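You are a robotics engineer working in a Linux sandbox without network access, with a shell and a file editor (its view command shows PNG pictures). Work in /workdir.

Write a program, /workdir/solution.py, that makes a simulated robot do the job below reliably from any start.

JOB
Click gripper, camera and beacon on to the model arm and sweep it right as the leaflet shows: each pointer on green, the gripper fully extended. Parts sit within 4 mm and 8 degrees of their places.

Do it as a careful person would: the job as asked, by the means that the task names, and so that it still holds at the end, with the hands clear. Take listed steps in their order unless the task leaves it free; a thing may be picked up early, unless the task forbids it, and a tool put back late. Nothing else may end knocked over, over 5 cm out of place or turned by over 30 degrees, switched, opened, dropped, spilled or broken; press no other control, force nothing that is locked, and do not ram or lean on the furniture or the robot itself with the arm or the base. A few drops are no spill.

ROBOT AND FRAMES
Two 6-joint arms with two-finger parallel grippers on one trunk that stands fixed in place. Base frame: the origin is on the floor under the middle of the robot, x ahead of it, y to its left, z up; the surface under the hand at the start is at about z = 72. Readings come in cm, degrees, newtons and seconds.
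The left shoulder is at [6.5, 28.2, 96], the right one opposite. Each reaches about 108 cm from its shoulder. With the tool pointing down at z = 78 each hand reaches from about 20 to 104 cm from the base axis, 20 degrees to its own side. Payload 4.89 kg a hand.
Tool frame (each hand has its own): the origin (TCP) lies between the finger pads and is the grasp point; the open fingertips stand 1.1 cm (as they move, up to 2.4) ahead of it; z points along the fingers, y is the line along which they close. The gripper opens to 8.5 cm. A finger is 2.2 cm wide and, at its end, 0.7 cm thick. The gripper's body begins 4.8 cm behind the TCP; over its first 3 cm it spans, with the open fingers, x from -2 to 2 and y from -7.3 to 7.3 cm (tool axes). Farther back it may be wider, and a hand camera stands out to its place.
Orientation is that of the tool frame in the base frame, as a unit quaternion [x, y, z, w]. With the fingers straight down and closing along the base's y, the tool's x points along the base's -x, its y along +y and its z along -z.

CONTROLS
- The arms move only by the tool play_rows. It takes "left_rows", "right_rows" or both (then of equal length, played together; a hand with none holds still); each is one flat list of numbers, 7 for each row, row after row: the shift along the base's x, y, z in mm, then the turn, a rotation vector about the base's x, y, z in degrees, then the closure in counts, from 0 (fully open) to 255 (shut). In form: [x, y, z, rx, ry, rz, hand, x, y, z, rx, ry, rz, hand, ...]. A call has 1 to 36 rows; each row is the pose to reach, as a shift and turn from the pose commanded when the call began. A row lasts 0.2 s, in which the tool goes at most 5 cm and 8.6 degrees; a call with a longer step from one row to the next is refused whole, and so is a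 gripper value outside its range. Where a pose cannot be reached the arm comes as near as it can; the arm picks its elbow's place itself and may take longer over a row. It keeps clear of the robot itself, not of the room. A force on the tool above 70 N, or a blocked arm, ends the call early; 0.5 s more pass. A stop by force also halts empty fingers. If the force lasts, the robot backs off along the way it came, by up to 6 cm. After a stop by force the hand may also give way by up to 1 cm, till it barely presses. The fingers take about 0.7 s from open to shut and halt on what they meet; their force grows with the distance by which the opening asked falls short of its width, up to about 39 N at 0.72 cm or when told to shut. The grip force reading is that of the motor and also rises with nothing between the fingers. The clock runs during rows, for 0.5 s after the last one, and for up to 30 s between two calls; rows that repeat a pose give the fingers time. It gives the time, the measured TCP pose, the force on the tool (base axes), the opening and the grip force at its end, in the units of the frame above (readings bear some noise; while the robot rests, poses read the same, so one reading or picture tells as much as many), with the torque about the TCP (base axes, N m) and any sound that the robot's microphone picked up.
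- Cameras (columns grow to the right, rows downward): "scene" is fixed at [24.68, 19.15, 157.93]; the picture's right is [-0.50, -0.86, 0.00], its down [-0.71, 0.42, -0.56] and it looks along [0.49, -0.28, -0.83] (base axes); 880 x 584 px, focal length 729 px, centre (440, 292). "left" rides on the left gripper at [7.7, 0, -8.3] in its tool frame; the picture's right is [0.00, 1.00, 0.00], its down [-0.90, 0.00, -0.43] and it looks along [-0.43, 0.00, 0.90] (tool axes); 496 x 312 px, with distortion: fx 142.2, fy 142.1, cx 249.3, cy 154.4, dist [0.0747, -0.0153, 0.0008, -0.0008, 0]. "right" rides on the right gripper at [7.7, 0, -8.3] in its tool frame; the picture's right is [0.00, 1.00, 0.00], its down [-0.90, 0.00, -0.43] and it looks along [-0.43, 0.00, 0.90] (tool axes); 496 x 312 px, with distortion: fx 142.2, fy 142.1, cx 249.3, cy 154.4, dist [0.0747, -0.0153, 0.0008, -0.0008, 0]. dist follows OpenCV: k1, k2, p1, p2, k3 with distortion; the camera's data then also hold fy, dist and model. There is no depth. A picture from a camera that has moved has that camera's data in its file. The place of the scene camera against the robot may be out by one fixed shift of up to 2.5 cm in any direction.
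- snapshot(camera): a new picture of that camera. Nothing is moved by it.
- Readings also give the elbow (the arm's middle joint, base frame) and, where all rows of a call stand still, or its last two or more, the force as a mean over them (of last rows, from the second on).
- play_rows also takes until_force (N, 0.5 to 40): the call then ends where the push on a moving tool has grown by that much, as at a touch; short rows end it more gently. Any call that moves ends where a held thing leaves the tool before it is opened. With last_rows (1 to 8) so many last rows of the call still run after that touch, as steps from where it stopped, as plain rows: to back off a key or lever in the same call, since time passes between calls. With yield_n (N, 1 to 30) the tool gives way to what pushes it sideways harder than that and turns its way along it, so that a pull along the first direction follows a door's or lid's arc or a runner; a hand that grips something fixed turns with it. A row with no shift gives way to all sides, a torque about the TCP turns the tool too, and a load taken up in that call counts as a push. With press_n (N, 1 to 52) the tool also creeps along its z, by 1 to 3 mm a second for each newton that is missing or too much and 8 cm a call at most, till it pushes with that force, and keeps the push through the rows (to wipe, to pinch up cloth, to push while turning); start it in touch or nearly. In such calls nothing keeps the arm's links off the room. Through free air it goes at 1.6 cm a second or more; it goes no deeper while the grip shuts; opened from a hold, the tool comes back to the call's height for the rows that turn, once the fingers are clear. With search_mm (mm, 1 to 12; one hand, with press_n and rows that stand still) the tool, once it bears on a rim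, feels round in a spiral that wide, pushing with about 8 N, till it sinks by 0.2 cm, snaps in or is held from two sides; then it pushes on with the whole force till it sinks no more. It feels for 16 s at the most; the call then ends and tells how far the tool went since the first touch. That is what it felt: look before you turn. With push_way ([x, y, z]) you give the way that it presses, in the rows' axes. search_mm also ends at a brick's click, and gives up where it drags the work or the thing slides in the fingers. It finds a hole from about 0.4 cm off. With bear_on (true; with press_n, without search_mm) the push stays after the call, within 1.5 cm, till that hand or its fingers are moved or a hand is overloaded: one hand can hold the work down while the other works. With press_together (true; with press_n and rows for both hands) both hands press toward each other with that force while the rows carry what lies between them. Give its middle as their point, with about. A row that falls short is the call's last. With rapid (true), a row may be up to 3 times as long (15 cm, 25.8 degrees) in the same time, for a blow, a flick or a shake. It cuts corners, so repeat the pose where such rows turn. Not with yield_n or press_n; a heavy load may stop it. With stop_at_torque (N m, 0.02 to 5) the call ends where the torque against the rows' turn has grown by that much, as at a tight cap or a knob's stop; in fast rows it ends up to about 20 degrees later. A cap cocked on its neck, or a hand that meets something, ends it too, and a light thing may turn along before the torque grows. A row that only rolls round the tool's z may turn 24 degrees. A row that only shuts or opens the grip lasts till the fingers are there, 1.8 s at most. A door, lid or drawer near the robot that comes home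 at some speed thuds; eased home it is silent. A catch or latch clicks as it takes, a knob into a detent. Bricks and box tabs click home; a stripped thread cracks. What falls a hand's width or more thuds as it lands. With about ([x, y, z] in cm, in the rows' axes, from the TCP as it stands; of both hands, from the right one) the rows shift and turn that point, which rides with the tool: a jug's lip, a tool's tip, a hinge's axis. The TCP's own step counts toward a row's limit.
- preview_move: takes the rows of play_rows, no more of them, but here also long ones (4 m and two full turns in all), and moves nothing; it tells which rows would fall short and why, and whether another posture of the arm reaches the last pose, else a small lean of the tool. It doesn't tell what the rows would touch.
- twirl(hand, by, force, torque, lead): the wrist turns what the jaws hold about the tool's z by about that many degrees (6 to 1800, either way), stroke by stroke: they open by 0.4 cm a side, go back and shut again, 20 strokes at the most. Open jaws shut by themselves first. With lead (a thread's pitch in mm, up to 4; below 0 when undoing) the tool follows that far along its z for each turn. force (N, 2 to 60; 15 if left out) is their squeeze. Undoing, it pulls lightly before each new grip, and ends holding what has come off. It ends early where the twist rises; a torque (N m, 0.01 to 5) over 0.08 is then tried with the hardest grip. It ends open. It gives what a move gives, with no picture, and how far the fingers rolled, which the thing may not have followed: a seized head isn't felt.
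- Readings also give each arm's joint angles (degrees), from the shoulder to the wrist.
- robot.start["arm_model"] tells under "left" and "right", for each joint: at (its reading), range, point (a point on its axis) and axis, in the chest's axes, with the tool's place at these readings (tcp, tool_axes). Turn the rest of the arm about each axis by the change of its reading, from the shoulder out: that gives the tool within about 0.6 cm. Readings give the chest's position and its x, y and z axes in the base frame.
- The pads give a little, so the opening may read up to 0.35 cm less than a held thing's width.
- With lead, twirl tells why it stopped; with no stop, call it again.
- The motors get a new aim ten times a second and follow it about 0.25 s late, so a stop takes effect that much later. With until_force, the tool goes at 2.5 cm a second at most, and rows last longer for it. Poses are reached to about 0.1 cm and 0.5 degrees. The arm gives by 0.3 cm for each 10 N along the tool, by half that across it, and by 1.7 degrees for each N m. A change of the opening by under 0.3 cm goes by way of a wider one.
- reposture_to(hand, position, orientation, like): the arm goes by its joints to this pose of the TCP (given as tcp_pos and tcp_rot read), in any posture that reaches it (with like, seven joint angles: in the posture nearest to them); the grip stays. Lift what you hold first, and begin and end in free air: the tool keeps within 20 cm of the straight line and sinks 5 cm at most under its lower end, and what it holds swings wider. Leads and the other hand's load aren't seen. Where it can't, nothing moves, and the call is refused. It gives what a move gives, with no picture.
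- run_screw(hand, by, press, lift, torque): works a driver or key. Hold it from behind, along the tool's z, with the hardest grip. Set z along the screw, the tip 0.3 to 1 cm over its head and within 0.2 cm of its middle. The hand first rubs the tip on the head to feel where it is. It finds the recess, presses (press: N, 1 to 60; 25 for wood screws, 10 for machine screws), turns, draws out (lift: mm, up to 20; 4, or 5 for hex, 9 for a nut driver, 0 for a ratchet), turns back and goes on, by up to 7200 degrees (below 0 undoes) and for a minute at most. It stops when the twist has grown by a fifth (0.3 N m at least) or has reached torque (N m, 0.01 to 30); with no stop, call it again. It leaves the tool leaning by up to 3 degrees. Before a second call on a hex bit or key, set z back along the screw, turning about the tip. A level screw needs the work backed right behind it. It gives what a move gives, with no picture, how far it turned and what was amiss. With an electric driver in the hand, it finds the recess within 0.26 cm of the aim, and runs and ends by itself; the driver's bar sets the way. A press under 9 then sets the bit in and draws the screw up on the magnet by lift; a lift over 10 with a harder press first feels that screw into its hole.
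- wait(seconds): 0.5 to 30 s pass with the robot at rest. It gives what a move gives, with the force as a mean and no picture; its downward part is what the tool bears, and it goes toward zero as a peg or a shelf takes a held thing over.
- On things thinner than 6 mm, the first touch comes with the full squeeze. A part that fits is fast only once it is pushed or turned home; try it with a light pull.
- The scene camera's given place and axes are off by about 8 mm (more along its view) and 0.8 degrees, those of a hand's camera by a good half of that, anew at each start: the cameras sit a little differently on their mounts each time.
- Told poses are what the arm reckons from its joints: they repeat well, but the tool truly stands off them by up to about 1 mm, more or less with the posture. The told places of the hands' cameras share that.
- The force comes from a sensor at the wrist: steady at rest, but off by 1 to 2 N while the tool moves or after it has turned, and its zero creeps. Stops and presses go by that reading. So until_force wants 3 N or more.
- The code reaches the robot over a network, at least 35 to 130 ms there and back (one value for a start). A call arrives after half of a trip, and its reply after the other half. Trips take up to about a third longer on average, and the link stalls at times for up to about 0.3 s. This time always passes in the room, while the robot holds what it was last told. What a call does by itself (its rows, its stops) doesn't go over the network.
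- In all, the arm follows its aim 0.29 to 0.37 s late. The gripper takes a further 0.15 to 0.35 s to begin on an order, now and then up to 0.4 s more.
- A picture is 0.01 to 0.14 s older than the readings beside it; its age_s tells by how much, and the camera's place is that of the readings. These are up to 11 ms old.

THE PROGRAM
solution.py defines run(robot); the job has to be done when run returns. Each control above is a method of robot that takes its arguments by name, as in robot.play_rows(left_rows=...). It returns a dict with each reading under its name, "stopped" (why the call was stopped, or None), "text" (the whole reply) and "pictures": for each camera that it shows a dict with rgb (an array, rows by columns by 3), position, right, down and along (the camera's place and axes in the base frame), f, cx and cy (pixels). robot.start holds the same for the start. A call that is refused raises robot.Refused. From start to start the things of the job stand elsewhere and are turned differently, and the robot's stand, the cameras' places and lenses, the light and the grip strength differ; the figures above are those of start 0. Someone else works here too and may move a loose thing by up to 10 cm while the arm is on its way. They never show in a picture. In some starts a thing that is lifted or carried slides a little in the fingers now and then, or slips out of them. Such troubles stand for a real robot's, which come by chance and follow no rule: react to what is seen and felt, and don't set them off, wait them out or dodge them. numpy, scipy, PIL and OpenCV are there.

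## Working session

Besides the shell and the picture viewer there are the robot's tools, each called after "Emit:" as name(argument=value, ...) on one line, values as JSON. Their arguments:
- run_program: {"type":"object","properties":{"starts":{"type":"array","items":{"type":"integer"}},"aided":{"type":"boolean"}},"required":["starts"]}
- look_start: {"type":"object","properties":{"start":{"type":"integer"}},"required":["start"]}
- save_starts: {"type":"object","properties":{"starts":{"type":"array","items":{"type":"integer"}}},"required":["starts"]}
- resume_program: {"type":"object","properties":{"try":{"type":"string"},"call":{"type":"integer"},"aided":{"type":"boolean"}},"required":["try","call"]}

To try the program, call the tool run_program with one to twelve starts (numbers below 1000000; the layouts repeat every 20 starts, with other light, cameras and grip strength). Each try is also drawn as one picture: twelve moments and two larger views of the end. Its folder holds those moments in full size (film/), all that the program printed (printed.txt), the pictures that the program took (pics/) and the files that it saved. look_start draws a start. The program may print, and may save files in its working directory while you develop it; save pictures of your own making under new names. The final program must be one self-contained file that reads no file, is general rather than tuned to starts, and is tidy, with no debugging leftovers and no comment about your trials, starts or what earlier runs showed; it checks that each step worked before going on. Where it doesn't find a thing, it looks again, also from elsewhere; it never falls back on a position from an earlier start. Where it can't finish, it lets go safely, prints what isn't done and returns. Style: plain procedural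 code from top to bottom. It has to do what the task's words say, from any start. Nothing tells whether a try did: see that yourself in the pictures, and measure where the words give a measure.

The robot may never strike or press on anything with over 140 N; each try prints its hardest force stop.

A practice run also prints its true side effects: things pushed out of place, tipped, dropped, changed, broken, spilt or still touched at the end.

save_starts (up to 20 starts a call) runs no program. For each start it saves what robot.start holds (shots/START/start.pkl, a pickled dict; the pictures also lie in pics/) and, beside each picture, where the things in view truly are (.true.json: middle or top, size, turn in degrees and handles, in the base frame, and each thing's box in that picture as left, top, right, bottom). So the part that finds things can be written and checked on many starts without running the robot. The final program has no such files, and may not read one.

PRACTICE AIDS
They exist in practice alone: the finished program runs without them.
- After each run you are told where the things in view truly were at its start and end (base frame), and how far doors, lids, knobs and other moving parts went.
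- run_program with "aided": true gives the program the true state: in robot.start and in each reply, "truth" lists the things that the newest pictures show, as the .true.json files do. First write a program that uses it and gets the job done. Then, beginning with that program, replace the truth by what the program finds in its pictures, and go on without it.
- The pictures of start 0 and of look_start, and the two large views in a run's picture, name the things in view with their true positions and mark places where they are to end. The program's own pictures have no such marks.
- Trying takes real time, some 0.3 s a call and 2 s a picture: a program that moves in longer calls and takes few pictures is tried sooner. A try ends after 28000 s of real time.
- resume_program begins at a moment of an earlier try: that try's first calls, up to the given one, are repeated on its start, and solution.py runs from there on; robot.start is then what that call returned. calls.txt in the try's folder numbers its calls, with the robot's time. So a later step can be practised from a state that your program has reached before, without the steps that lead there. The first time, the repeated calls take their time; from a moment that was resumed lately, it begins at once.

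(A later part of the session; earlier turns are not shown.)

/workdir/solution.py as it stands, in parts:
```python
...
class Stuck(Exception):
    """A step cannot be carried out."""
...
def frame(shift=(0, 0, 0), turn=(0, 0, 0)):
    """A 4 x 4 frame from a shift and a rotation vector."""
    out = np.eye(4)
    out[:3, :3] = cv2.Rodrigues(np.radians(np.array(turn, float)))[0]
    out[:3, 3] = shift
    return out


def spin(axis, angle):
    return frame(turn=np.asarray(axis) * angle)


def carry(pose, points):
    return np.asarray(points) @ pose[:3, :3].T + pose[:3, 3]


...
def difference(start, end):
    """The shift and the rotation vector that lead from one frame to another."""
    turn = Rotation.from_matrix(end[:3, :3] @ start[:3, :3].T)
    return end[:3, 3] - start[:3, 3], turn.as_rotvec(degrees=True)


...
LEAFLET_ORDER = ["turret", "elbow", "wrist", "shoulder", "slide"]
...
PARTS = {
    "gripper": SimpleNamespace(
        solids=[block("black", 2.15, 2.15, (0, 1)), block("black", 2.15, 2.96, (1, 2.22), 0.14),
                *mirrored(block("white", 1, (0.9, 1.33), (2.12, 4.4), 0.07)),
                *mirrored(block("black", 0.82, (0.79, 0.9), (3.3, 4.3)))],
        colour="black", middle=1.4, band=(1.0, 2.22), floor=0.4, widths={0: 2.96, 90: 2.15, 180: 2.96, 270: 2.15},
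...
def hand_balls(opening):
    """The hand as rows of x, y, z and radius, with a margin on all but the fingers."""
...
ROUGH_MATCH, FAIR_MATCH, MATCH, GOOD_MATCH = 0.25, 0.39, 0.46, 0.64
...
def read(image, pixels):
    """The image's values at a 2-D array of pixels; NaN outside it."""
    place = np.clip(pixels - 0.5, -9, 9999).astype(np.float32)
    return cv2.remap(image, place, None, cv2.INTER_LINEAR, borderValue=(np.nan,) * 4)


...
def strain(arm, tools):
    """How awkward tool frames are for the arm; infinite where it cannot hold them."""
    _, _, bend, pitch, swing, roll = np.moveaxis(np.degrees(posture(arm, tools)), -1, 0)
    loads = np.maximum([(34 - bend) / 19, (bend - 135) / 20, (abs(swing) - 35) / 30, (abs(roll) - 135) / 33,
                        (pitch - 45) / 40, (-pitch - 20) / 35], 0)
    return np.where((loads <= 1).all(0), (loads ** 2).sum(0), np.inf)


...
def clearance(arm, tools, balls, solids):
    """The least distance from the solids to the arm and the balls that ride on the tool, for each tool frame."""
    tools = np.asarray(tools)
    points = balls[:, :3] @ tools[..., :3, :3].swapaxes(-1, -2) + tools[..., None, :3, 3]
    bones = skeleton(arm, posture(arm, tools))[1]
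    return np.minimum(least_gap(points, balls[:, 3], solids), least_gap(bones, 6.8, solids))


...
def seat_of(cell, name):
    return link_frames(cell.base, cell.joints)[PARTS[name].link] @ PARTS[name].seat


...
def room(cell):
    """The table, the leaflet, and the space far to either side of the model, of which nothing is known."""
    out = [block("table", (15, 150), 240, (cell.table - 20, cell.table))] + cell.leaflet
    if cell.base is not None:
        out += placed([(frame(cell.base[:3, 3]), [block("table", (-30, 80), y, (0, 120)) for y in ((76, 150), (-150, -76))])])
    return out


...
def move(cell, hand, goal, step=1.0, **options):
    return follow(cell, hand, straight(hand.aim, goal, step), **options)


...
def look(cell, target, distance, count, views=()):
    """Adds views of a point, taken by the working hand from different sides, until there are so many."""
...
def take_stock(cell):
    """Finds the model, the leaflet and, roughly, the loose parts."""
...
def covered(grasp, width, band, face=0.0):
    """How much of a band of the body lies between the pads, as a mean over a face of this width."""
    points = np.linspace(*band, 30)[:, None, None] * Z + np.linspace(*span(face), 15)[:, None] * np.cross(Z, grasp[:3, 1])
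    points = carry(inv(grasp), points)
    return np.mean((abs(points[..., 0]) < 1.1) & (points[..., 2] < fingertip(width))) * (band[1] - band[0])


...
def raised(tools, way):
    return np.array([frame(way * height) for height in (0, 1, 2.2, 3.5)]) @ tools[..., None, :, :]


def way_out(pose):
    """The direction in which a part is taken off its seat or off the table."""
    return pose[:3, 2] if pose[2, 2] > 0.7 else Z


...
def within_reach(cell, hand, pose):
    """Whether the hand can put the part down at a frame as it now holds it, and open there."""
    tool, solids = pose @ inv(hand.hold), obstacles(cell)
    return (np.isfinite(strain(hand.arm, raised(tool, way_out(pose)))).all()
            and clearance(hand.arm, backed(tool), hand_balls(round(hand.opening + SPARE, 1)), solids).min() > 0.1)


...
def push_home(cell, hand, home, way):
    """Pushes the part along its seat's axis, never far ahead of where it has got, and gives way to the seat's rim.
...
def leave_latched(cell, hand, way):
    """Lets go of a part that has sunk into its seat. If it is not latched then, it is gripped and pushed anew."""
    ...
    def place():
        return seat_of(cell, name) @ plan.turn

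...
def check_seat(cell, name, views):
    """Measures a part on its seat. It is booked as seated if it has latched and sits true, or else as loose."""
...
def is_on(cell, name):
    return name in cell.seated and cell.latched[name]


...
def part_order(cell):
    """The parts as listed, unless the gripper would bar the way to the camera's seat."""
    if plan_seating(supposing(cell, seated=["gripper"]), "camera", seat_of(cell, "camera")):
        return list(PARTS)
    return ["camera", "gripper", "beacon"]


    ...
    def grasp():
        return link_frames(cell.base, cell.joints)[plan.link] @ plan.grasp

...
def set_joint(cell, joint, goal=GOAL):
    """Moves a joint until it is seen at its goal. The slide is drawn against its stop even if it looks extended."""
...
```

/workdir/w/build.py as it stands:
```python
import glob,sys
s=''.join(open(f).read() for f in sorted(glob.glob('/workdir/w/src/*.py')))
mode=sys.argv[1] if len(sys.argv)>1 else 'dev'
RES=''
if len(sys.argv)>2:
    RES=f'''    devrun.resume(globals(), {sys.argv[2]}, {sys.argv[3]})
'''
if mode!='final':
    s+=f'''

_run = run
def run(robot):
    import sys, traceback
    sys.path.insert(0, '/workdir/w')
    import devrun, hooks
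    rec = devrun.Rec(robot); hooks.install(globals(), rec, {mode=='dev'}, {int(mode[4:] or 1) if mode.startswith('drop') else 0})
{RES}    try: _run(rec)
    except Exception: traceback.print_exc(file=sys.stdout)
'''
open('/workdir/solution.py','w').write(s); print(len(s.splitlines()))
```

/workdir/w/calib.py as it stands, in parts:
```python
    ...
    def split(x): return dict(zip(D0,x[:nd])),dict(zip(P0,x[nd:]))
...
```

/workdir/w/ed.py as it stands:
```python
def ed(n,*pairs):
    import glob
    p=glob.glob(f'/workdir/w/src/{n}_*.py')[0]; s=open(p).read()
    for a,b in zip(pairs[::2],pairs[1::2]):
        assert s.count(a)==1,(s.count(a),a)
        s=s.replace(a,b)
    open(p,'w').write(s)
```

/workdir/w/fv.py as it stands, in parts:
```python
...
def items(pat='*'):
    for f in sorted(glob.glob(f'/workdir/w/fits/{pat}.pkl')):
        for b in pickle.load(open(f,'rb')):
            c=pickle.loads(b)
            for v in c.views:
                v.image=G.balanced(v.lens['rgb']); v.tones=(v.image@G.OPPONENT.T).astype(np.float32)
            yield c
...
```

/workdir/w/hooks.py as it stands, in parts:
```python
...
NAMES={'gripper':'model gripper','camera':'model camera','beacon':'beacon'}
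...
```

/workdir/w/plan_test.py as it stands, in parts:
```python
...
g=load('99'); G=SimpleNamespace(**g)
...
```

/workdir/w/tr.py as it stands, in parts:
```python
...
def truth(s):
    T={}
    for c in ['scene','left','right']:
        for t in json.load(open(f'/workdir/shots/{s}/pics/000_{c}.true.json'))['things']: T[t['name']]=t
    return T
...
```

View /tmp/s1.png

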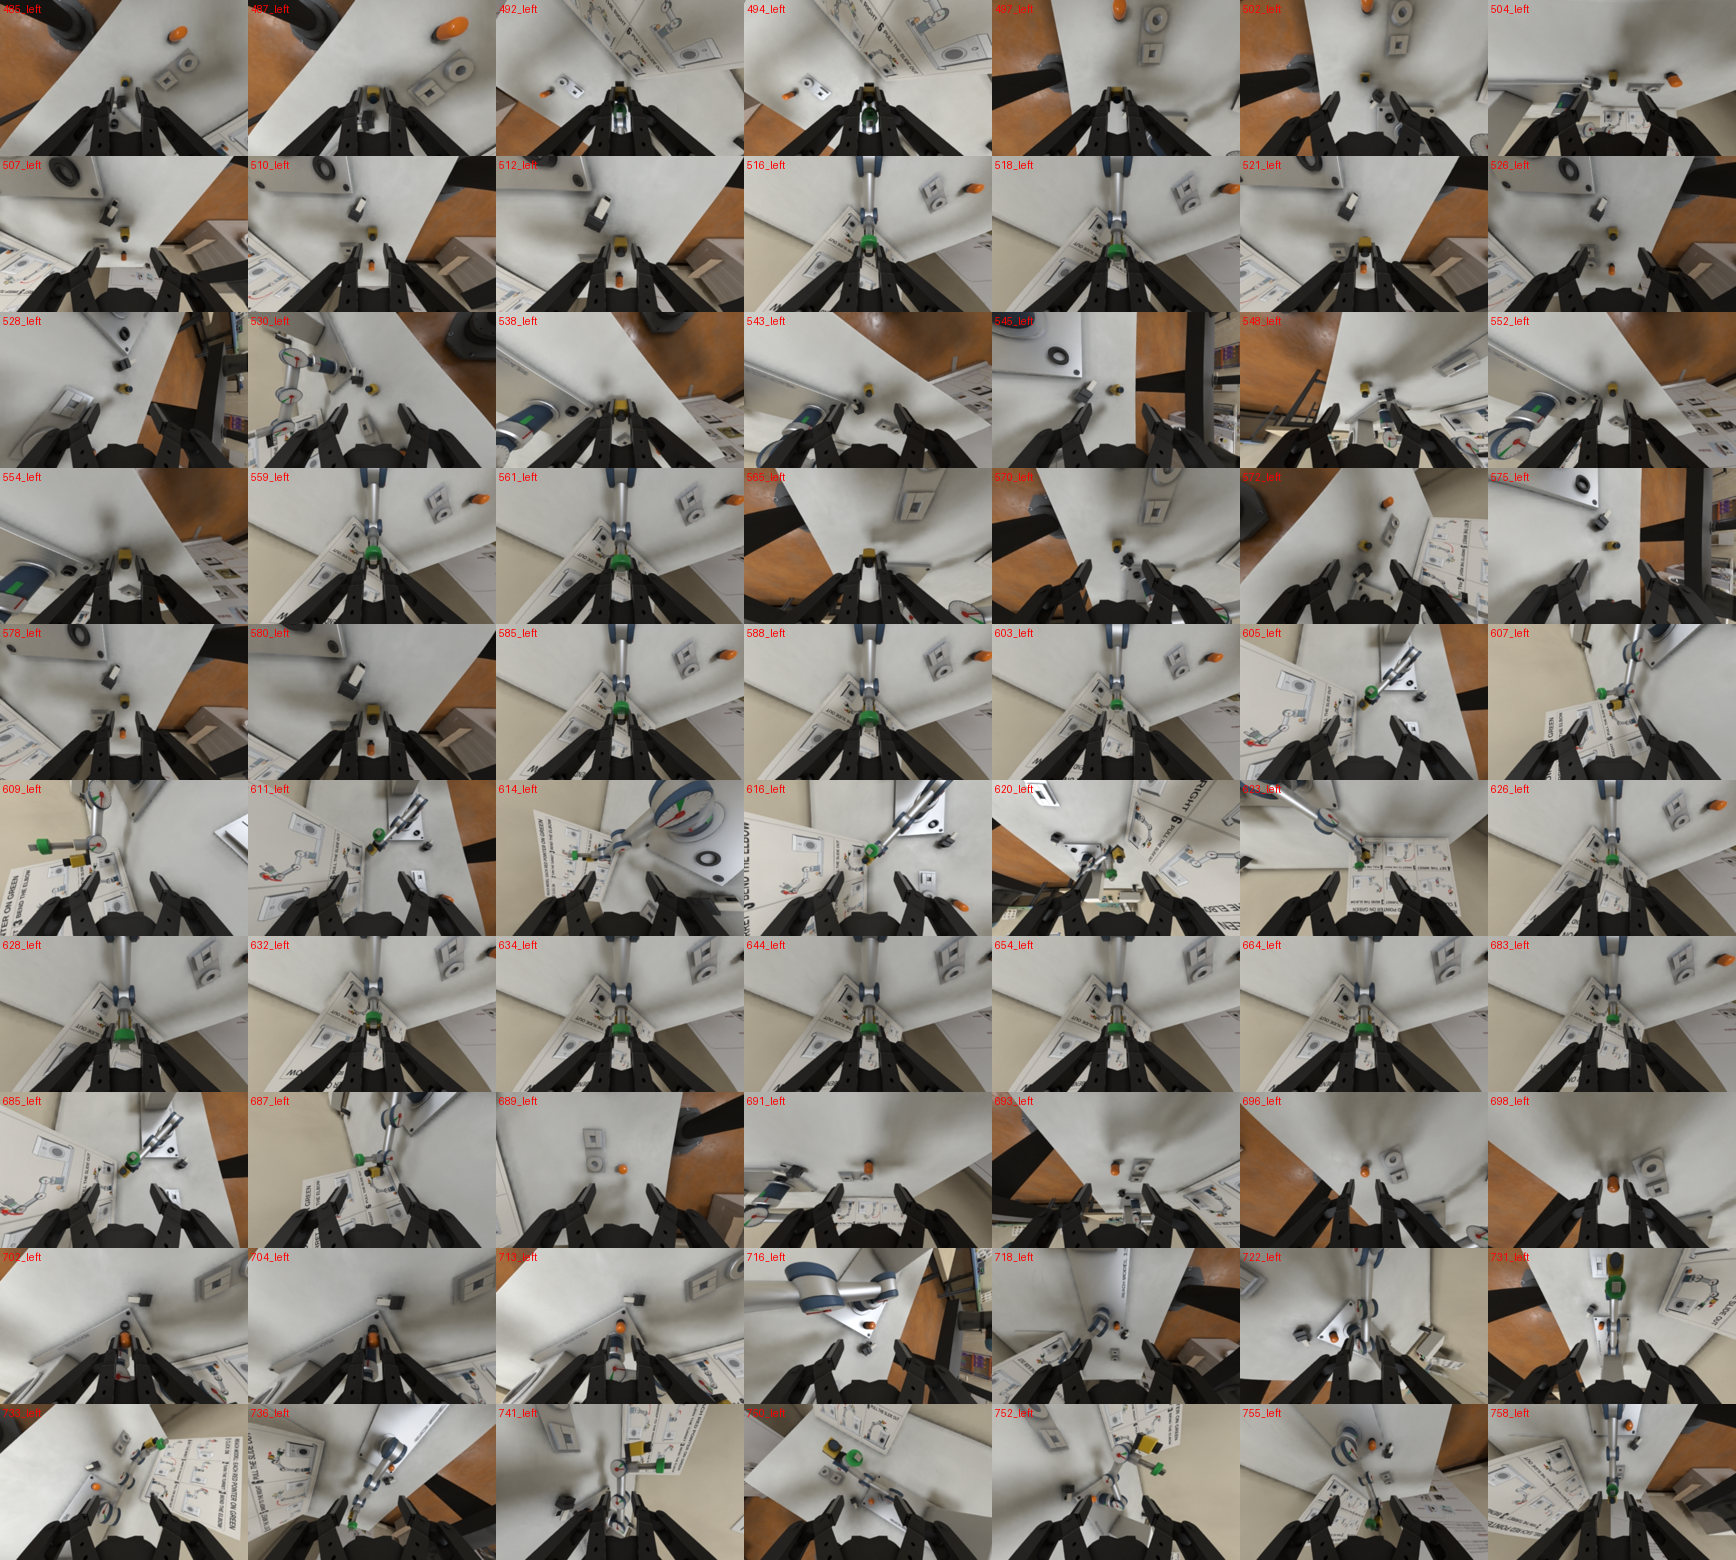

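View /tmp/s2.png

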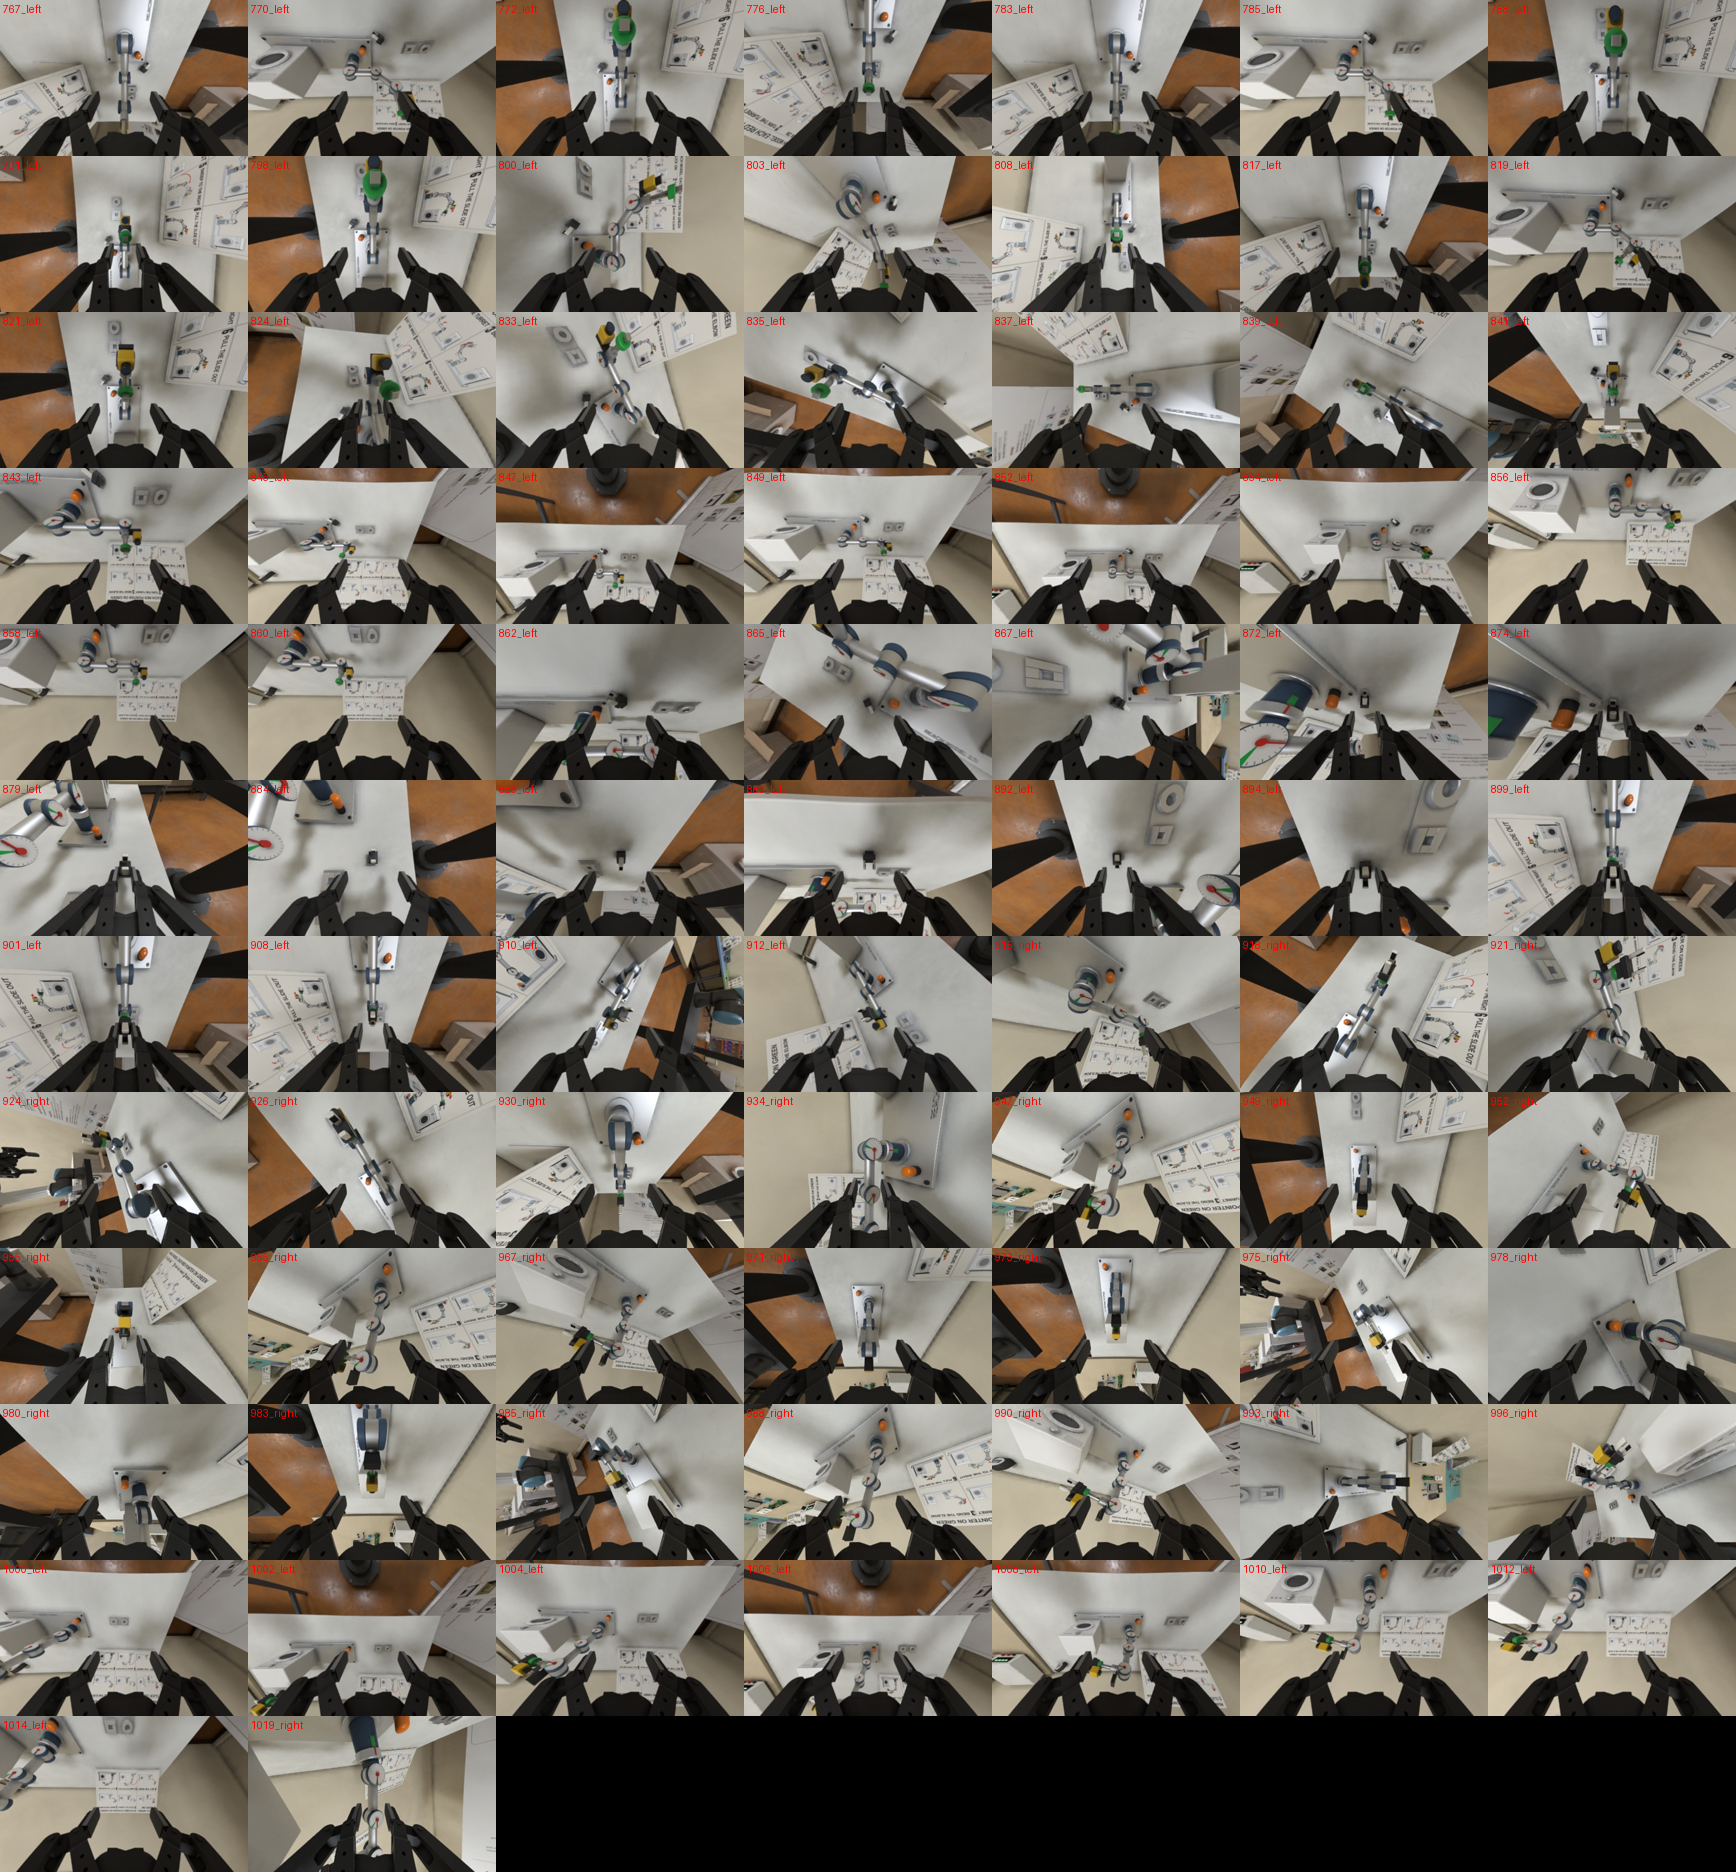

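View /tmp/s3.png

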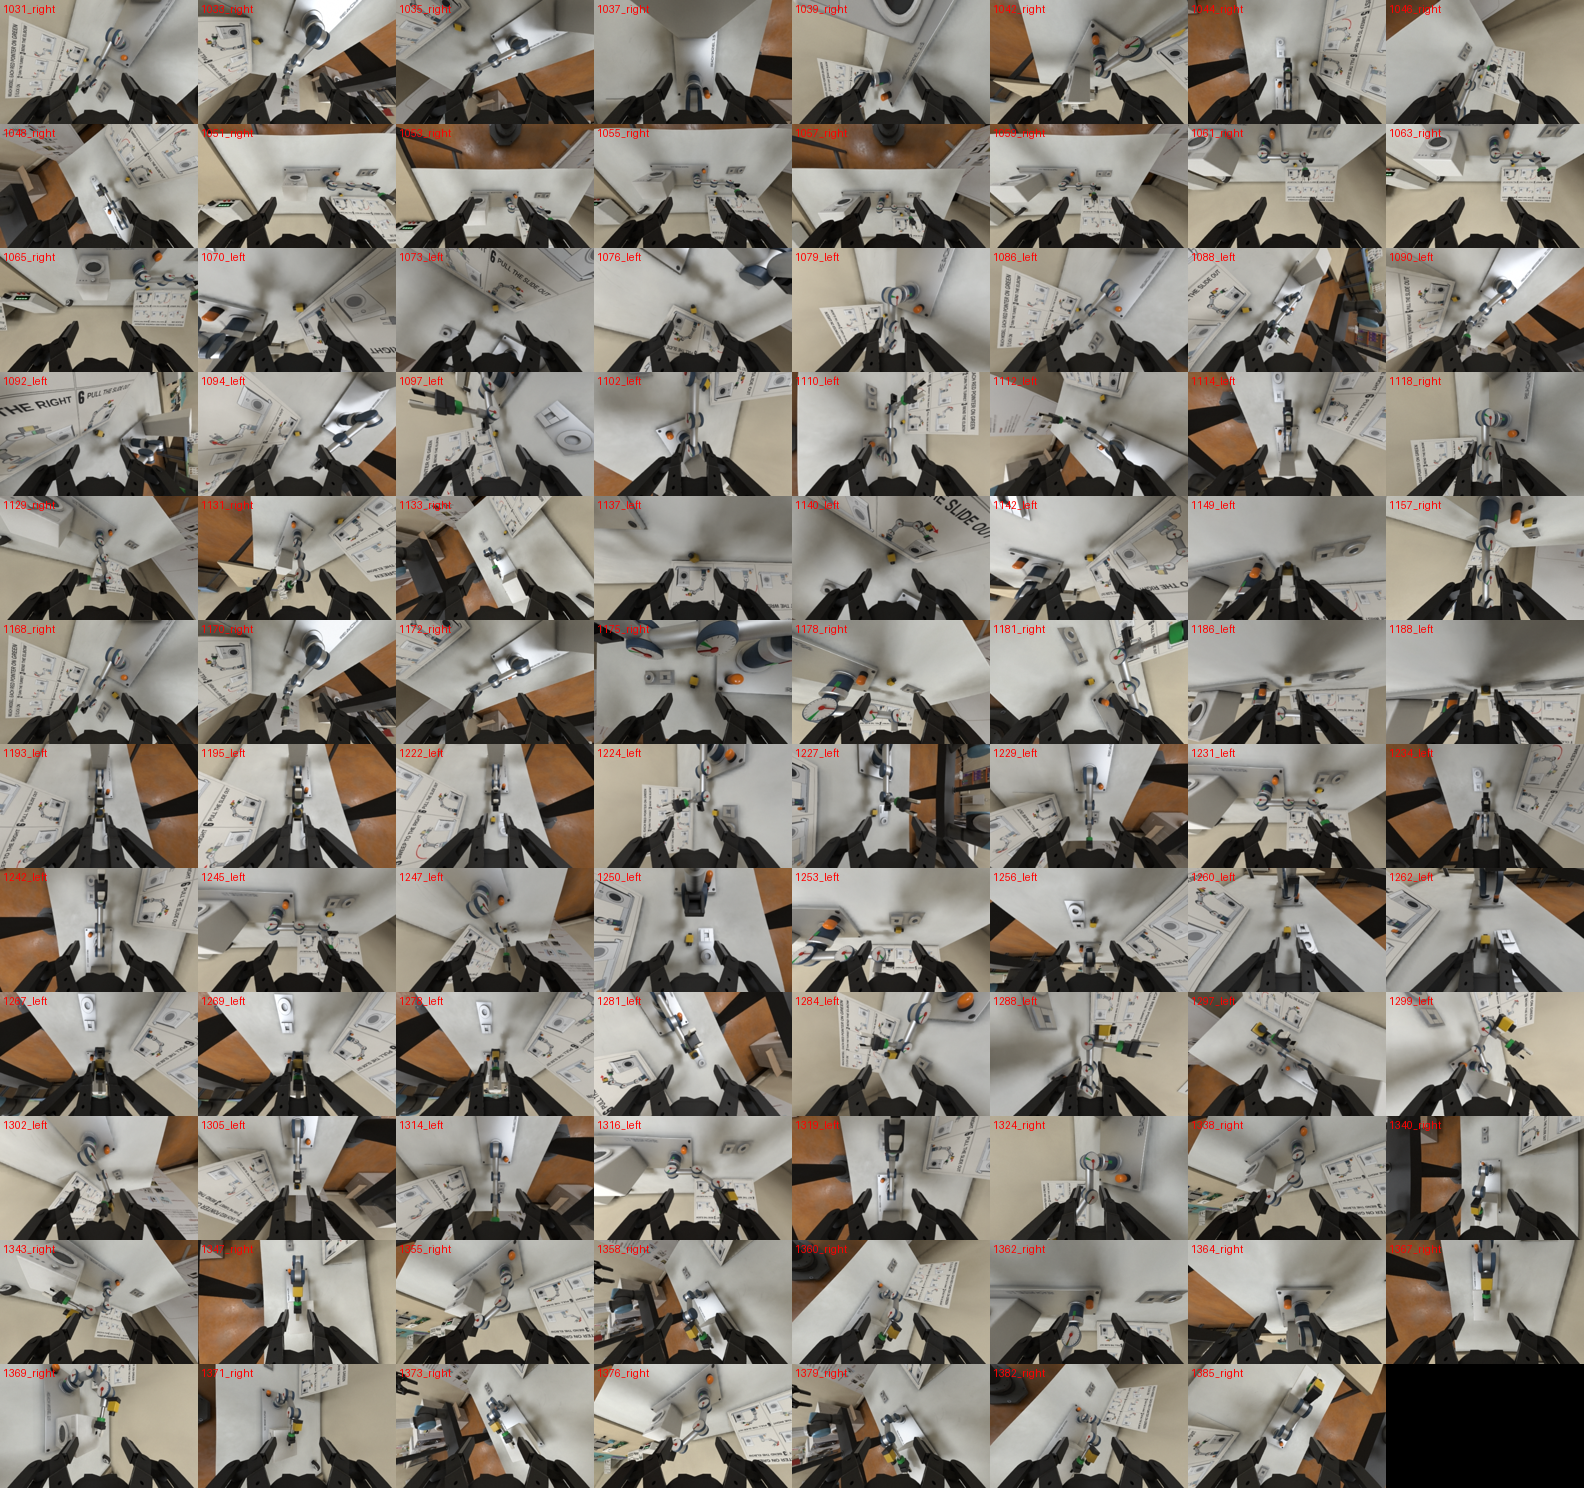

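```bash
cd /workdir/w; cat ed.py; cat > e1.py <<'E'
from ed import ed
ed('50','''    """A snap tells that a part has latched, a pop that it has come off: the held one, or else the nearest."""
    for sound in str(cell.reply.get("heard")).split(", "):
        if sound in ("snap", "pop") and cell.base is not None:
            name = hand.held or min(PARTS, key=lambda name: norm((seat_of(cell, name) - hand.tool)[:3, 3]))
            cell.latched[name] = sound == "snap"
''','''    """A snap tells that a free part has latched, a pop that a latched one has come off: the held or the nearest one."""
    for sound in str(cell.reply.get("heard")).split(", "):
        names = [name for name in PARTS if sound == ("pop" if cell.latched[name] else "snap")]
        if names and cell.base is not None:
            name = min(names, key=lambda name: (name != hand.held, norm((seat_of(cell, name) - hand.tool)[:3, 3])))
            cell.latched[name] = sound == "snap"
''')
ed('60','''    if match > ROUGH_MATCH:
        hand.hold = hold
''','''    if match > FAINT_MATCH:
        hand.hold = hold
''')
ed('30','''ROUGH_MATCH, FAIR_MATCH, MATCH, GOOD_MATCH = 0.25, 0.39, 0.46, 0.64''','''FAINT_MATCH, ROUGH_MATCH, FAIR_MATCH, MATCH, GOOD_MATCH = 0.14, 0.25, 0.39, 0.46, 0.64''')
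ed('70','''        if name not in cell.seated:
            for spot''','''        if name not in cell.seated and name not in cell.loose:
            for spot''')
ed('90','''    return (np.isfinite(strain(hand.arm, raised(tool, way_out(pose)))).all()
''','''    return (np.isfinite(strain(hand.arm, raised(tool, way_out(pose)))).all()
            and clearance(hand.arm, tool, hand_balls(round(hand.opening, 1)), solids) > 0.05
''','''def insert(cell, hand, plan):
''','''def seating_pose(cell, hand, place):
    """The tool frame that puts the held part at a place, leaning a little if the hand needs the room. None if it finds none."""
    for lean in (0, 1.5, -1.5, 3, -3, 4.5, -4.5):
        pose = place @ spin(hand.hold[1, :3], lean)
        if within_reach(cell, hand, pose):
            return pose @ inv(hand.hold)
    return None


def insert(cell, hand, plan):
''','''    def place():
        return seat_of(cell, name) @ plan.turn
''','''    def place(nudge=(0, 0)):
        return seat_of(cell, name) @ frame((*nudge, 0)) @ plan.turn
''','''    if not view or not within_reach(cell, hand, place()):
        return False
    for nudge in ((0, 0), (0, 0), (0.18, 0), (-0.18, 0), (0, 0.18), (0, -0.18)):
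        if abs(hand.opening - plan.width) > 0.35:
            break
        move(cell, hand, place() @ frame(Z * (depth + 0.55)) @ inv(hand.hold), 0.4)
''','''    if not view:
        return False
    way = place()[:3, 2]
    for nudge in ((0, 0), (0, 0), (0, 0.18), (0, -0.18), (0.18, 0), (-0.18, 0)):
        home = seating_pose(cell, hand, place())
        if home is None or abs(hand.opening - plan.width) > 0.35:
            break
        move(cell, hand, frame(way * (depth + 0.55)) @ home, 0.4)
''','''        home, way = place() @ frame((*nudge, 0)) @ inv(hand.hold), place()[:3, 2]
        move(cell, hand, frame(way * (depth + 0.2)) @ home, 0.2)
        if push_home(cell, hand, home, way) < 0.25:
            leave_latched(cell, hand, way)
            return True
        move(cell, hand, frame(way * (depth + 0.8)) @ home, 0.3)
    move(cell, hand, frame(place()[:3, 2] * 2) @ hand.aim, 0.5)
''','''        home, way = seating_pose(cell, hand, place(nudge)), place()[:3, 2]
        if home is not None:
            move(cell, hand, frame(way * (depth + 0.2)) @ home, 0.2)
            if push_home(cell, hand, home, way) < 0.25:
                leave_latched(cell, hand, way)
                return True
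            move(cell, hand, frame(way * (depth + 0.8)) @ home, 0.3)
    move(cell, hand, frame(way * 2) @ hand.aim, 0.5)
''','''def click_on(cell, name):
''','''def mind_parts(cell):
    """Breaks the work off if a seated part has been heard to come off."""
    for name in cell.seated:
        if not cell.latched[name]:
            check_seat(cell, name, look(cell, carry(seat_of(cell, name), Z * 1.5), 17, 3))
            raise Stuck(f"the {name} has come off")


def click_on(cell, name):
''','''    cell.seated, missed = [other for other in cell.seated if other != name], 0
    for attempt in range(16):
''','''    missed = 0
    for attempt in range(16):
        mind_parts(cell)
''','''    for attempt in range(6):
        if joint_is_set''','''    for attempt in range(6):
        mind_parts(cell)
        if joint_is_set''','''    """Clicks the parts on and sets the joints. A part that comes off on the way is put back before the next joint."""
    take_stock(cell)
    order = part_order(cell)
    for joint in LEAFLET_ORDER:
        for name in order:
            if not is_on(cell, name):
                click_on(cell, name)
        set_joint(cell, joint)
''','''    """Clicks on the parts that are not on yet, and then sets the joints."""
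    take_stock(cell)
    for name in part_order(cell):
        if not is_on(cell, name):
            click_on(cell, name)
    for joint in LEAFLET_ORDER:
        set_joint(cell, joint)
''','''    for _ in range(3):
        for stage in''','''    for _ in range(5):
        for stage in''')
E
python e1.py
cat > harness.py <<'E'
"""practice: parts are gripped too high and askew while the program believes the planned hold"""
import numpy as np,copy,pickle
from types import SimpleNamespace
from hooks import NAMES
def install(g,rec,counts=None,seed=0):
    G=SimpleNamespace(**g); rng=np.random.default_rng(int(abs(rec.start['left_tcp_pos'][0])*100)+seed)
    S=SimpleNamespace(on=False,true=None,tag=None)
    pick0=g['pick_up']
    def pick(cell,name,plan):
        direct=S.on and np.linalg.norm((plan.target-G.seat_of(cell,name))[:3,3])<.1
        P=np.eye(4); sl=sw=0
        if direct and rng.random()<.85:
            part=G.PARTS[name]; bite=G.covered(plan.grasp,plan.width,part.band,part.face)
            sl,sw=min(rng.uniform(.25,.6),bite-.3),rng.uniform(-5,5)*(1 if name!='beacon' else .4)
            mid=G.frame(G.Z*(np.mean(part.band)+.3)); P=G.frame(G.Z*sl)@mid@G.spin(plan.grasp[:3,1],sw)@np.linalg.inv(mid)
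        p2=copy.copy(plan); p2.grasp=P@plan.grasp
        r=pick0(cell,name,p2)
        if r:
            S.true=plan.hand.hold; plan.hand.hold=plan.hand.hold@P; S.tag=(round(sl,2),round(sw,1))
            if direct: f=plan.turn@plan.grasp; print(f'[{rec.n}] TRIAL {name} slid {sl:.2f} swung {sw:.1f} lean {np.degrees(np.arcsin(f[1,2])):.0f} cam{np.sign(f[1,0]):+.0f}')
        return r
    g['pick_up']=pick
    hold0=g['fit_hold']
    def hold(cell,hand,view):
        before=hand.hold; d=dict(vars(cell)); d['robot']=None; d['overview']=[]; d['reply']=None
        if S.on and 'dir' not in vars(rec):
            with open('holds.pkl','ab') as f: pickle.dump((rec.n,SimpleNamespace(**d),view,S.true,S.tag,rec.truth.get(NAMES[hand.held])),f)
        hold0(cell,hand,view)
        e=np.linalg.inv(S.true)@hand.hold; sh,tu=G.difference(np.eye(4),e)
        if S.on: print(f'[{rec.n}]     err foot {np.linalg.norm(sh[:2]):.2f} z {sh[2]:+.2f} swing {tu@S.true[1,:3]:+.1f}')
    g['fit_hold']=hold
    if counts is None: S.on=True; return
    def work(cell):
        g['take_stock'](cell)
        for name in G.PARTS:
            while counts[name]>0 or not G.is_on(cell,name):
                if G.is_on(cell,name):
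                    S.on=False; cell.failures=0; cell.seated.remove(name); cell.loose[name]=G.seat_of(cell,name)
                    plan=g['plan_standing'](cell,name); g['use'](cell,plan.hand)
                    if g['pick_up'](cell,name,plan): g['set_down'](cell,plan.hand,plan.target@plan.turn)
                    g['put_away'](cell,plan.hand); g['look_at_model'](cell)
                S.on=counts[name]>0; counts[name]-=1; n0=rec.n
                g['click_on'](cell,name); print(f'[{rec.n}] ON {name} after {rec.n-n0}')
            if not any(c>0 for c in counts.values()): return
    g['work']=work; g['undone']=lambda cell:[n for n,c in counts.items() if c>0]
E
python - <<'E'
s=open('/workdir/w/build.py').read()
s=s.replace("{RES}    try:","{RES}{HAR}    try:").replace("if len(sys.argv)>2:\n","""HAR=''
if mode.startswith('slide'):
    c=mode[5:].split(',')
    HAR='    import harness; harness.install(globals(), rec, %s)\\n'%(dict(zip(('gripper','camera','beacon'),map(int,c))) if c[0] else None)
if len(sys.argv)>2:
""")
open('/workdir/w/build.py','w').write(s)
E
python build.py slide2,6,0; tail -12 ../solution.py; export OMP_NUM_THREADS=1 OPENBLAS_NUM_THREADS=1; python dry.py plain 5 1 | cut -c1-300; cp -r src src_031
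```

```text
def ed(n,*pairs):
    import glob
    p=glob.glob(f'/workdir/w/src/{n}_*.py')[0]; s=open(p).read()
    for a,b in zip(pairs[::2],pairs[1::2]):
        assert s.count(a)==1,(s.count(a),a)
        s=s.replace(a,b)
    open(p,'w').write(s)
1625
    print("Not done:", "; ".join(undone(cell)))


_run = run
def run(robot):
    import sys, traceback
    sys.path.insert(0, '/workdir/w')
    import devrun, hooks
    rec = devrun.Rec(robot); hooks.install(globals(), rec, False, 0)
    import harness; harness.install(globals(), rec, {'gripper': 2, 'camera': 6, 'beacon': 0})
    try: _run(rec)
    except Exception: traceback.print_exc(file=sys.stdout)
5 gl8 (z100/30) cl12 (z97/25) bl4 (z81/20) tul>0 ell>48 wrl>40 shr>106 slr>4  0 rows 2094 calls 241 cpu 19 route 9
1 gl0 (z98/32) cl4 (z91/45) bl4 (z87/20) tul>0 ell>48 wrl>40 shl>58 [slow 1.3 m0.1] shl>106 [slow 1.0 m0.1] slr>4  0 rows 2476 calls 270 cpu 25 route 17
```

```bash
cd /workdir/w; ls; wc -l src/*.py; diff -rq src src_031; head -30 ../solution.py; cat harness.py
```

```text
D.pkl
__pycache__
a.png
all0.png
all1.png
all2.png
all3.png
b.png
b1.py
b2.py
build.py
c.png
c17.pkl
c19.pkl
calib.py
calib2.py
calib3.py
camgr.py
cases.pkl
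cases_drop_20.pkl
cases_drop_35.pkl
cases_one_100.pkl
cases_one_102.pkl
cases_one_103.pkl
cases_one_109.pkl
cases_one_125.pkl
cases_one_160.pkl
cases_one_181.pkl
cases_plain_0.pkl
cases_plain_10.pkl
cases_plain_13.pkl
cases_plain_20.pkl
cases_plain_30.pkl
cases_plain_5.pkl
cases_plain_6.pkl
clutter.py
dbg1.py
dbg2.py
dbg3.py
dbg4.py
dev.py
devrun.py
dials.png
dials.py
dry.py
dry2.py
dry3.py
e1.py
e2.py
e3.py
ed.py
f1.py
f26_48.pkl
f48.py
fe.py
fe_A_0.pkl
fe_A_1.pkl
fe_B_0.pkl
fe_B_1.pkl
fe_C_0.pkl
fe_C_1.pkl
fe_D_0.pkl
fe_D_1.pkl
fe_E_0.pkl
fe_E_1.pkl
final_020.py
final_028.py
fits
fs.py
fv.py
geo.py
grab.py
h1.py
hard.pkl
harness.py
holds.py
hooks.py
ins_18_2_.pkl
ins_18_7_.pkl
kin.py
leaf0.png
load.py
model0.png
mont.py
o.png
o1.txt
o2.txt
off.py
ov.py
p1.txt
p2.txt
part.py
plan_test.py
pops.py
r2.py
replay.py
rest.py
rp.py
rt.py
s1.py
s2.py
seatmap.py
sharp.py
sheet.py
show.py
slips.py
snd.py
src
src_017
src_018
src_019
src_022
src_023
src_024
src_025
src_026
src_027
src_028
src_031
t.py
tr.py
truth.txt
vB
vC
vD
vE
wedge.py
   20 src/00_head.py
  116 src/10_frames.py
  108 src/20_things.py
  107 src/30_pictures.py
  112 src/40_arms.py
  145 src/50_moves.py
  266 src/60_finding.py
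  155 src/70_looking.py
  204 src/80_plans.py
  381 src/90_steps.py
 1614 total
"""Clicks three parts on to a model arm and sets its joints as its leaflet shows.

Everything is found with the hand cameras: colours give a rough place, and outlines fitted to the
edges in close pictures give the exact one. Lengths are in cm, angles in degrees, frames 4 x 4.
"""
from functools import lru_cache
from itertools import combinations, product
from types import SimpleNamespace

import cv2
import numpy as np
from numpy.linalg import inv, norm
from scipy.spatial import ConvexHull
from scipy.spatial.transform import Rotation


class Stuck(Exception):
    """A step cannot be carried out."""


# ---------------------------------------------------------------- frames and solids

X, Y, Z = np.eye(3)


def frame(shift=(0, 0, 0), turn=(0, 0, 0)):
    """A 4 x 4 frame from a shift and a rotation vector."""
    out = np.eye(4)
    out[:3, :3] = cv2.Rodrigues(np.radians(np.array(turn, float)))[0]
    out[:3, 3] = shift
"""practice: parts are gripped too high and askew while the program believes the planned hold"""
import numpy as np,copy,pickle
from types import SimpleNamespace
from hooks import NAMES
def install(g,rec,counts=None,seed=0):
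    G=SimpleNamespace(**g); rng=np.random.default_rng(int(abs(rec.start['left_tcp_pos'][0])*100)+seed)
    S=SimpleNamespace(on=False,true=None,tag=None)
    pick0=g['pick_up']
    def pick(cell,name,plan):
        direct=S.on and np.linalg.norm((plan.target-G.seat_of(cell,name))[:3,3])<.1
        P=np.eye(4); sl=sw=0
        if direct and rng.random()<.85:
            part=G.PARTS[name]; bite=G.covered(plan.grasp,plan.width,part.band,part.face)
            sl,sw=min(rng.uniform(.25,.6),bite-.3),rng.uniform(-5,5)*(1 if name!='beacon' else .4)
            mid=G.frame(G.Z*(np.mean(part.band)+.3)); P=G.frame(G.Z*sl)@mid@G.spin(plan.grasp[:3,1],sw)@np.linalg.inv(mid)
        p2=copy.copy(plan); p2.grasp=P@plan.grasp
        r=pick0(cell,name,p2)
        if r:
            S.true=plan.hand.hold; plan.hand.hold=plan.hand.hold@P; S.tag=(round(sl,2),round(sw,1))
            if direct: f=plan.turn@plan.grasp; print(f'[{rec.n}] TRIAL {name} slid {sl:.2f} swung {sw:.1f} lean {np.degrees(np.arcsin(f[1,2])):.0f} cam{np.sign(f[1,0]):+.0f}')
        return r
    g['pick_up']=pick
    hold0=g['fit_hold']
    def hold(cell,hand,view):
        before=hand.hold; d=dict(vars(cell)); d['robot']=None; d['overview']=[]; d['reply']=None
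        if S.on and 'dir' not in vars(rec):
            with open('holds.pkl','ab') as f: pickle.dump((rec.n,SimpleNamespace(**d),view,S.true,S.tag,rec.truth.get(NAMES[hand.held])),f)
        hold0(cell,hand,view)
        e=np.linalg.inv(S.true)@hand.hold; sh,tu=G.difference(np.eye(4),e)
        if S.on: print(f'[{rec.n}]     err foot {np.linalg.norm(sh[:2]):.2f} z {sh[2]:+.2f} swing {tu@S.true[1,:3]:+.1f}')
    g['fit_hold']=hold
    if counts is None: S.on=True; return
    def work(cell):
        g['take_stock'](cell)
        for name in G.PARTS:
            while counts[name]>0 or not G.is_on(cell,name):
                if G.is_on(cell,name):
                    S.on=False; cell.failures=0; cell.seated.remove(name); cell.loose[name]=G.seat_of(cell,name)
                    plan=g['plan_standing'](cell,name); g['use'](cell,plan.hand)
                    if g['pick_up'](cell,name,plan): g['set_down'](cell,plan.hand,plan.target@plan.turn)
                    g['put_away'](cell,plan.hand); g['look_at_model'](cell)
                S.on=counts[name]>0; counts[name]-=1; n0=rec.n
                g['click_on'](cell,name); print(f'[{rec.n}] ON {name} after {rec.n-n0}')
            if not any(c>0 for c in counts.values()): return
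    g['work']=work; g['undone']=lambda cell:[n for n,c in counts.items() if c>0]
```

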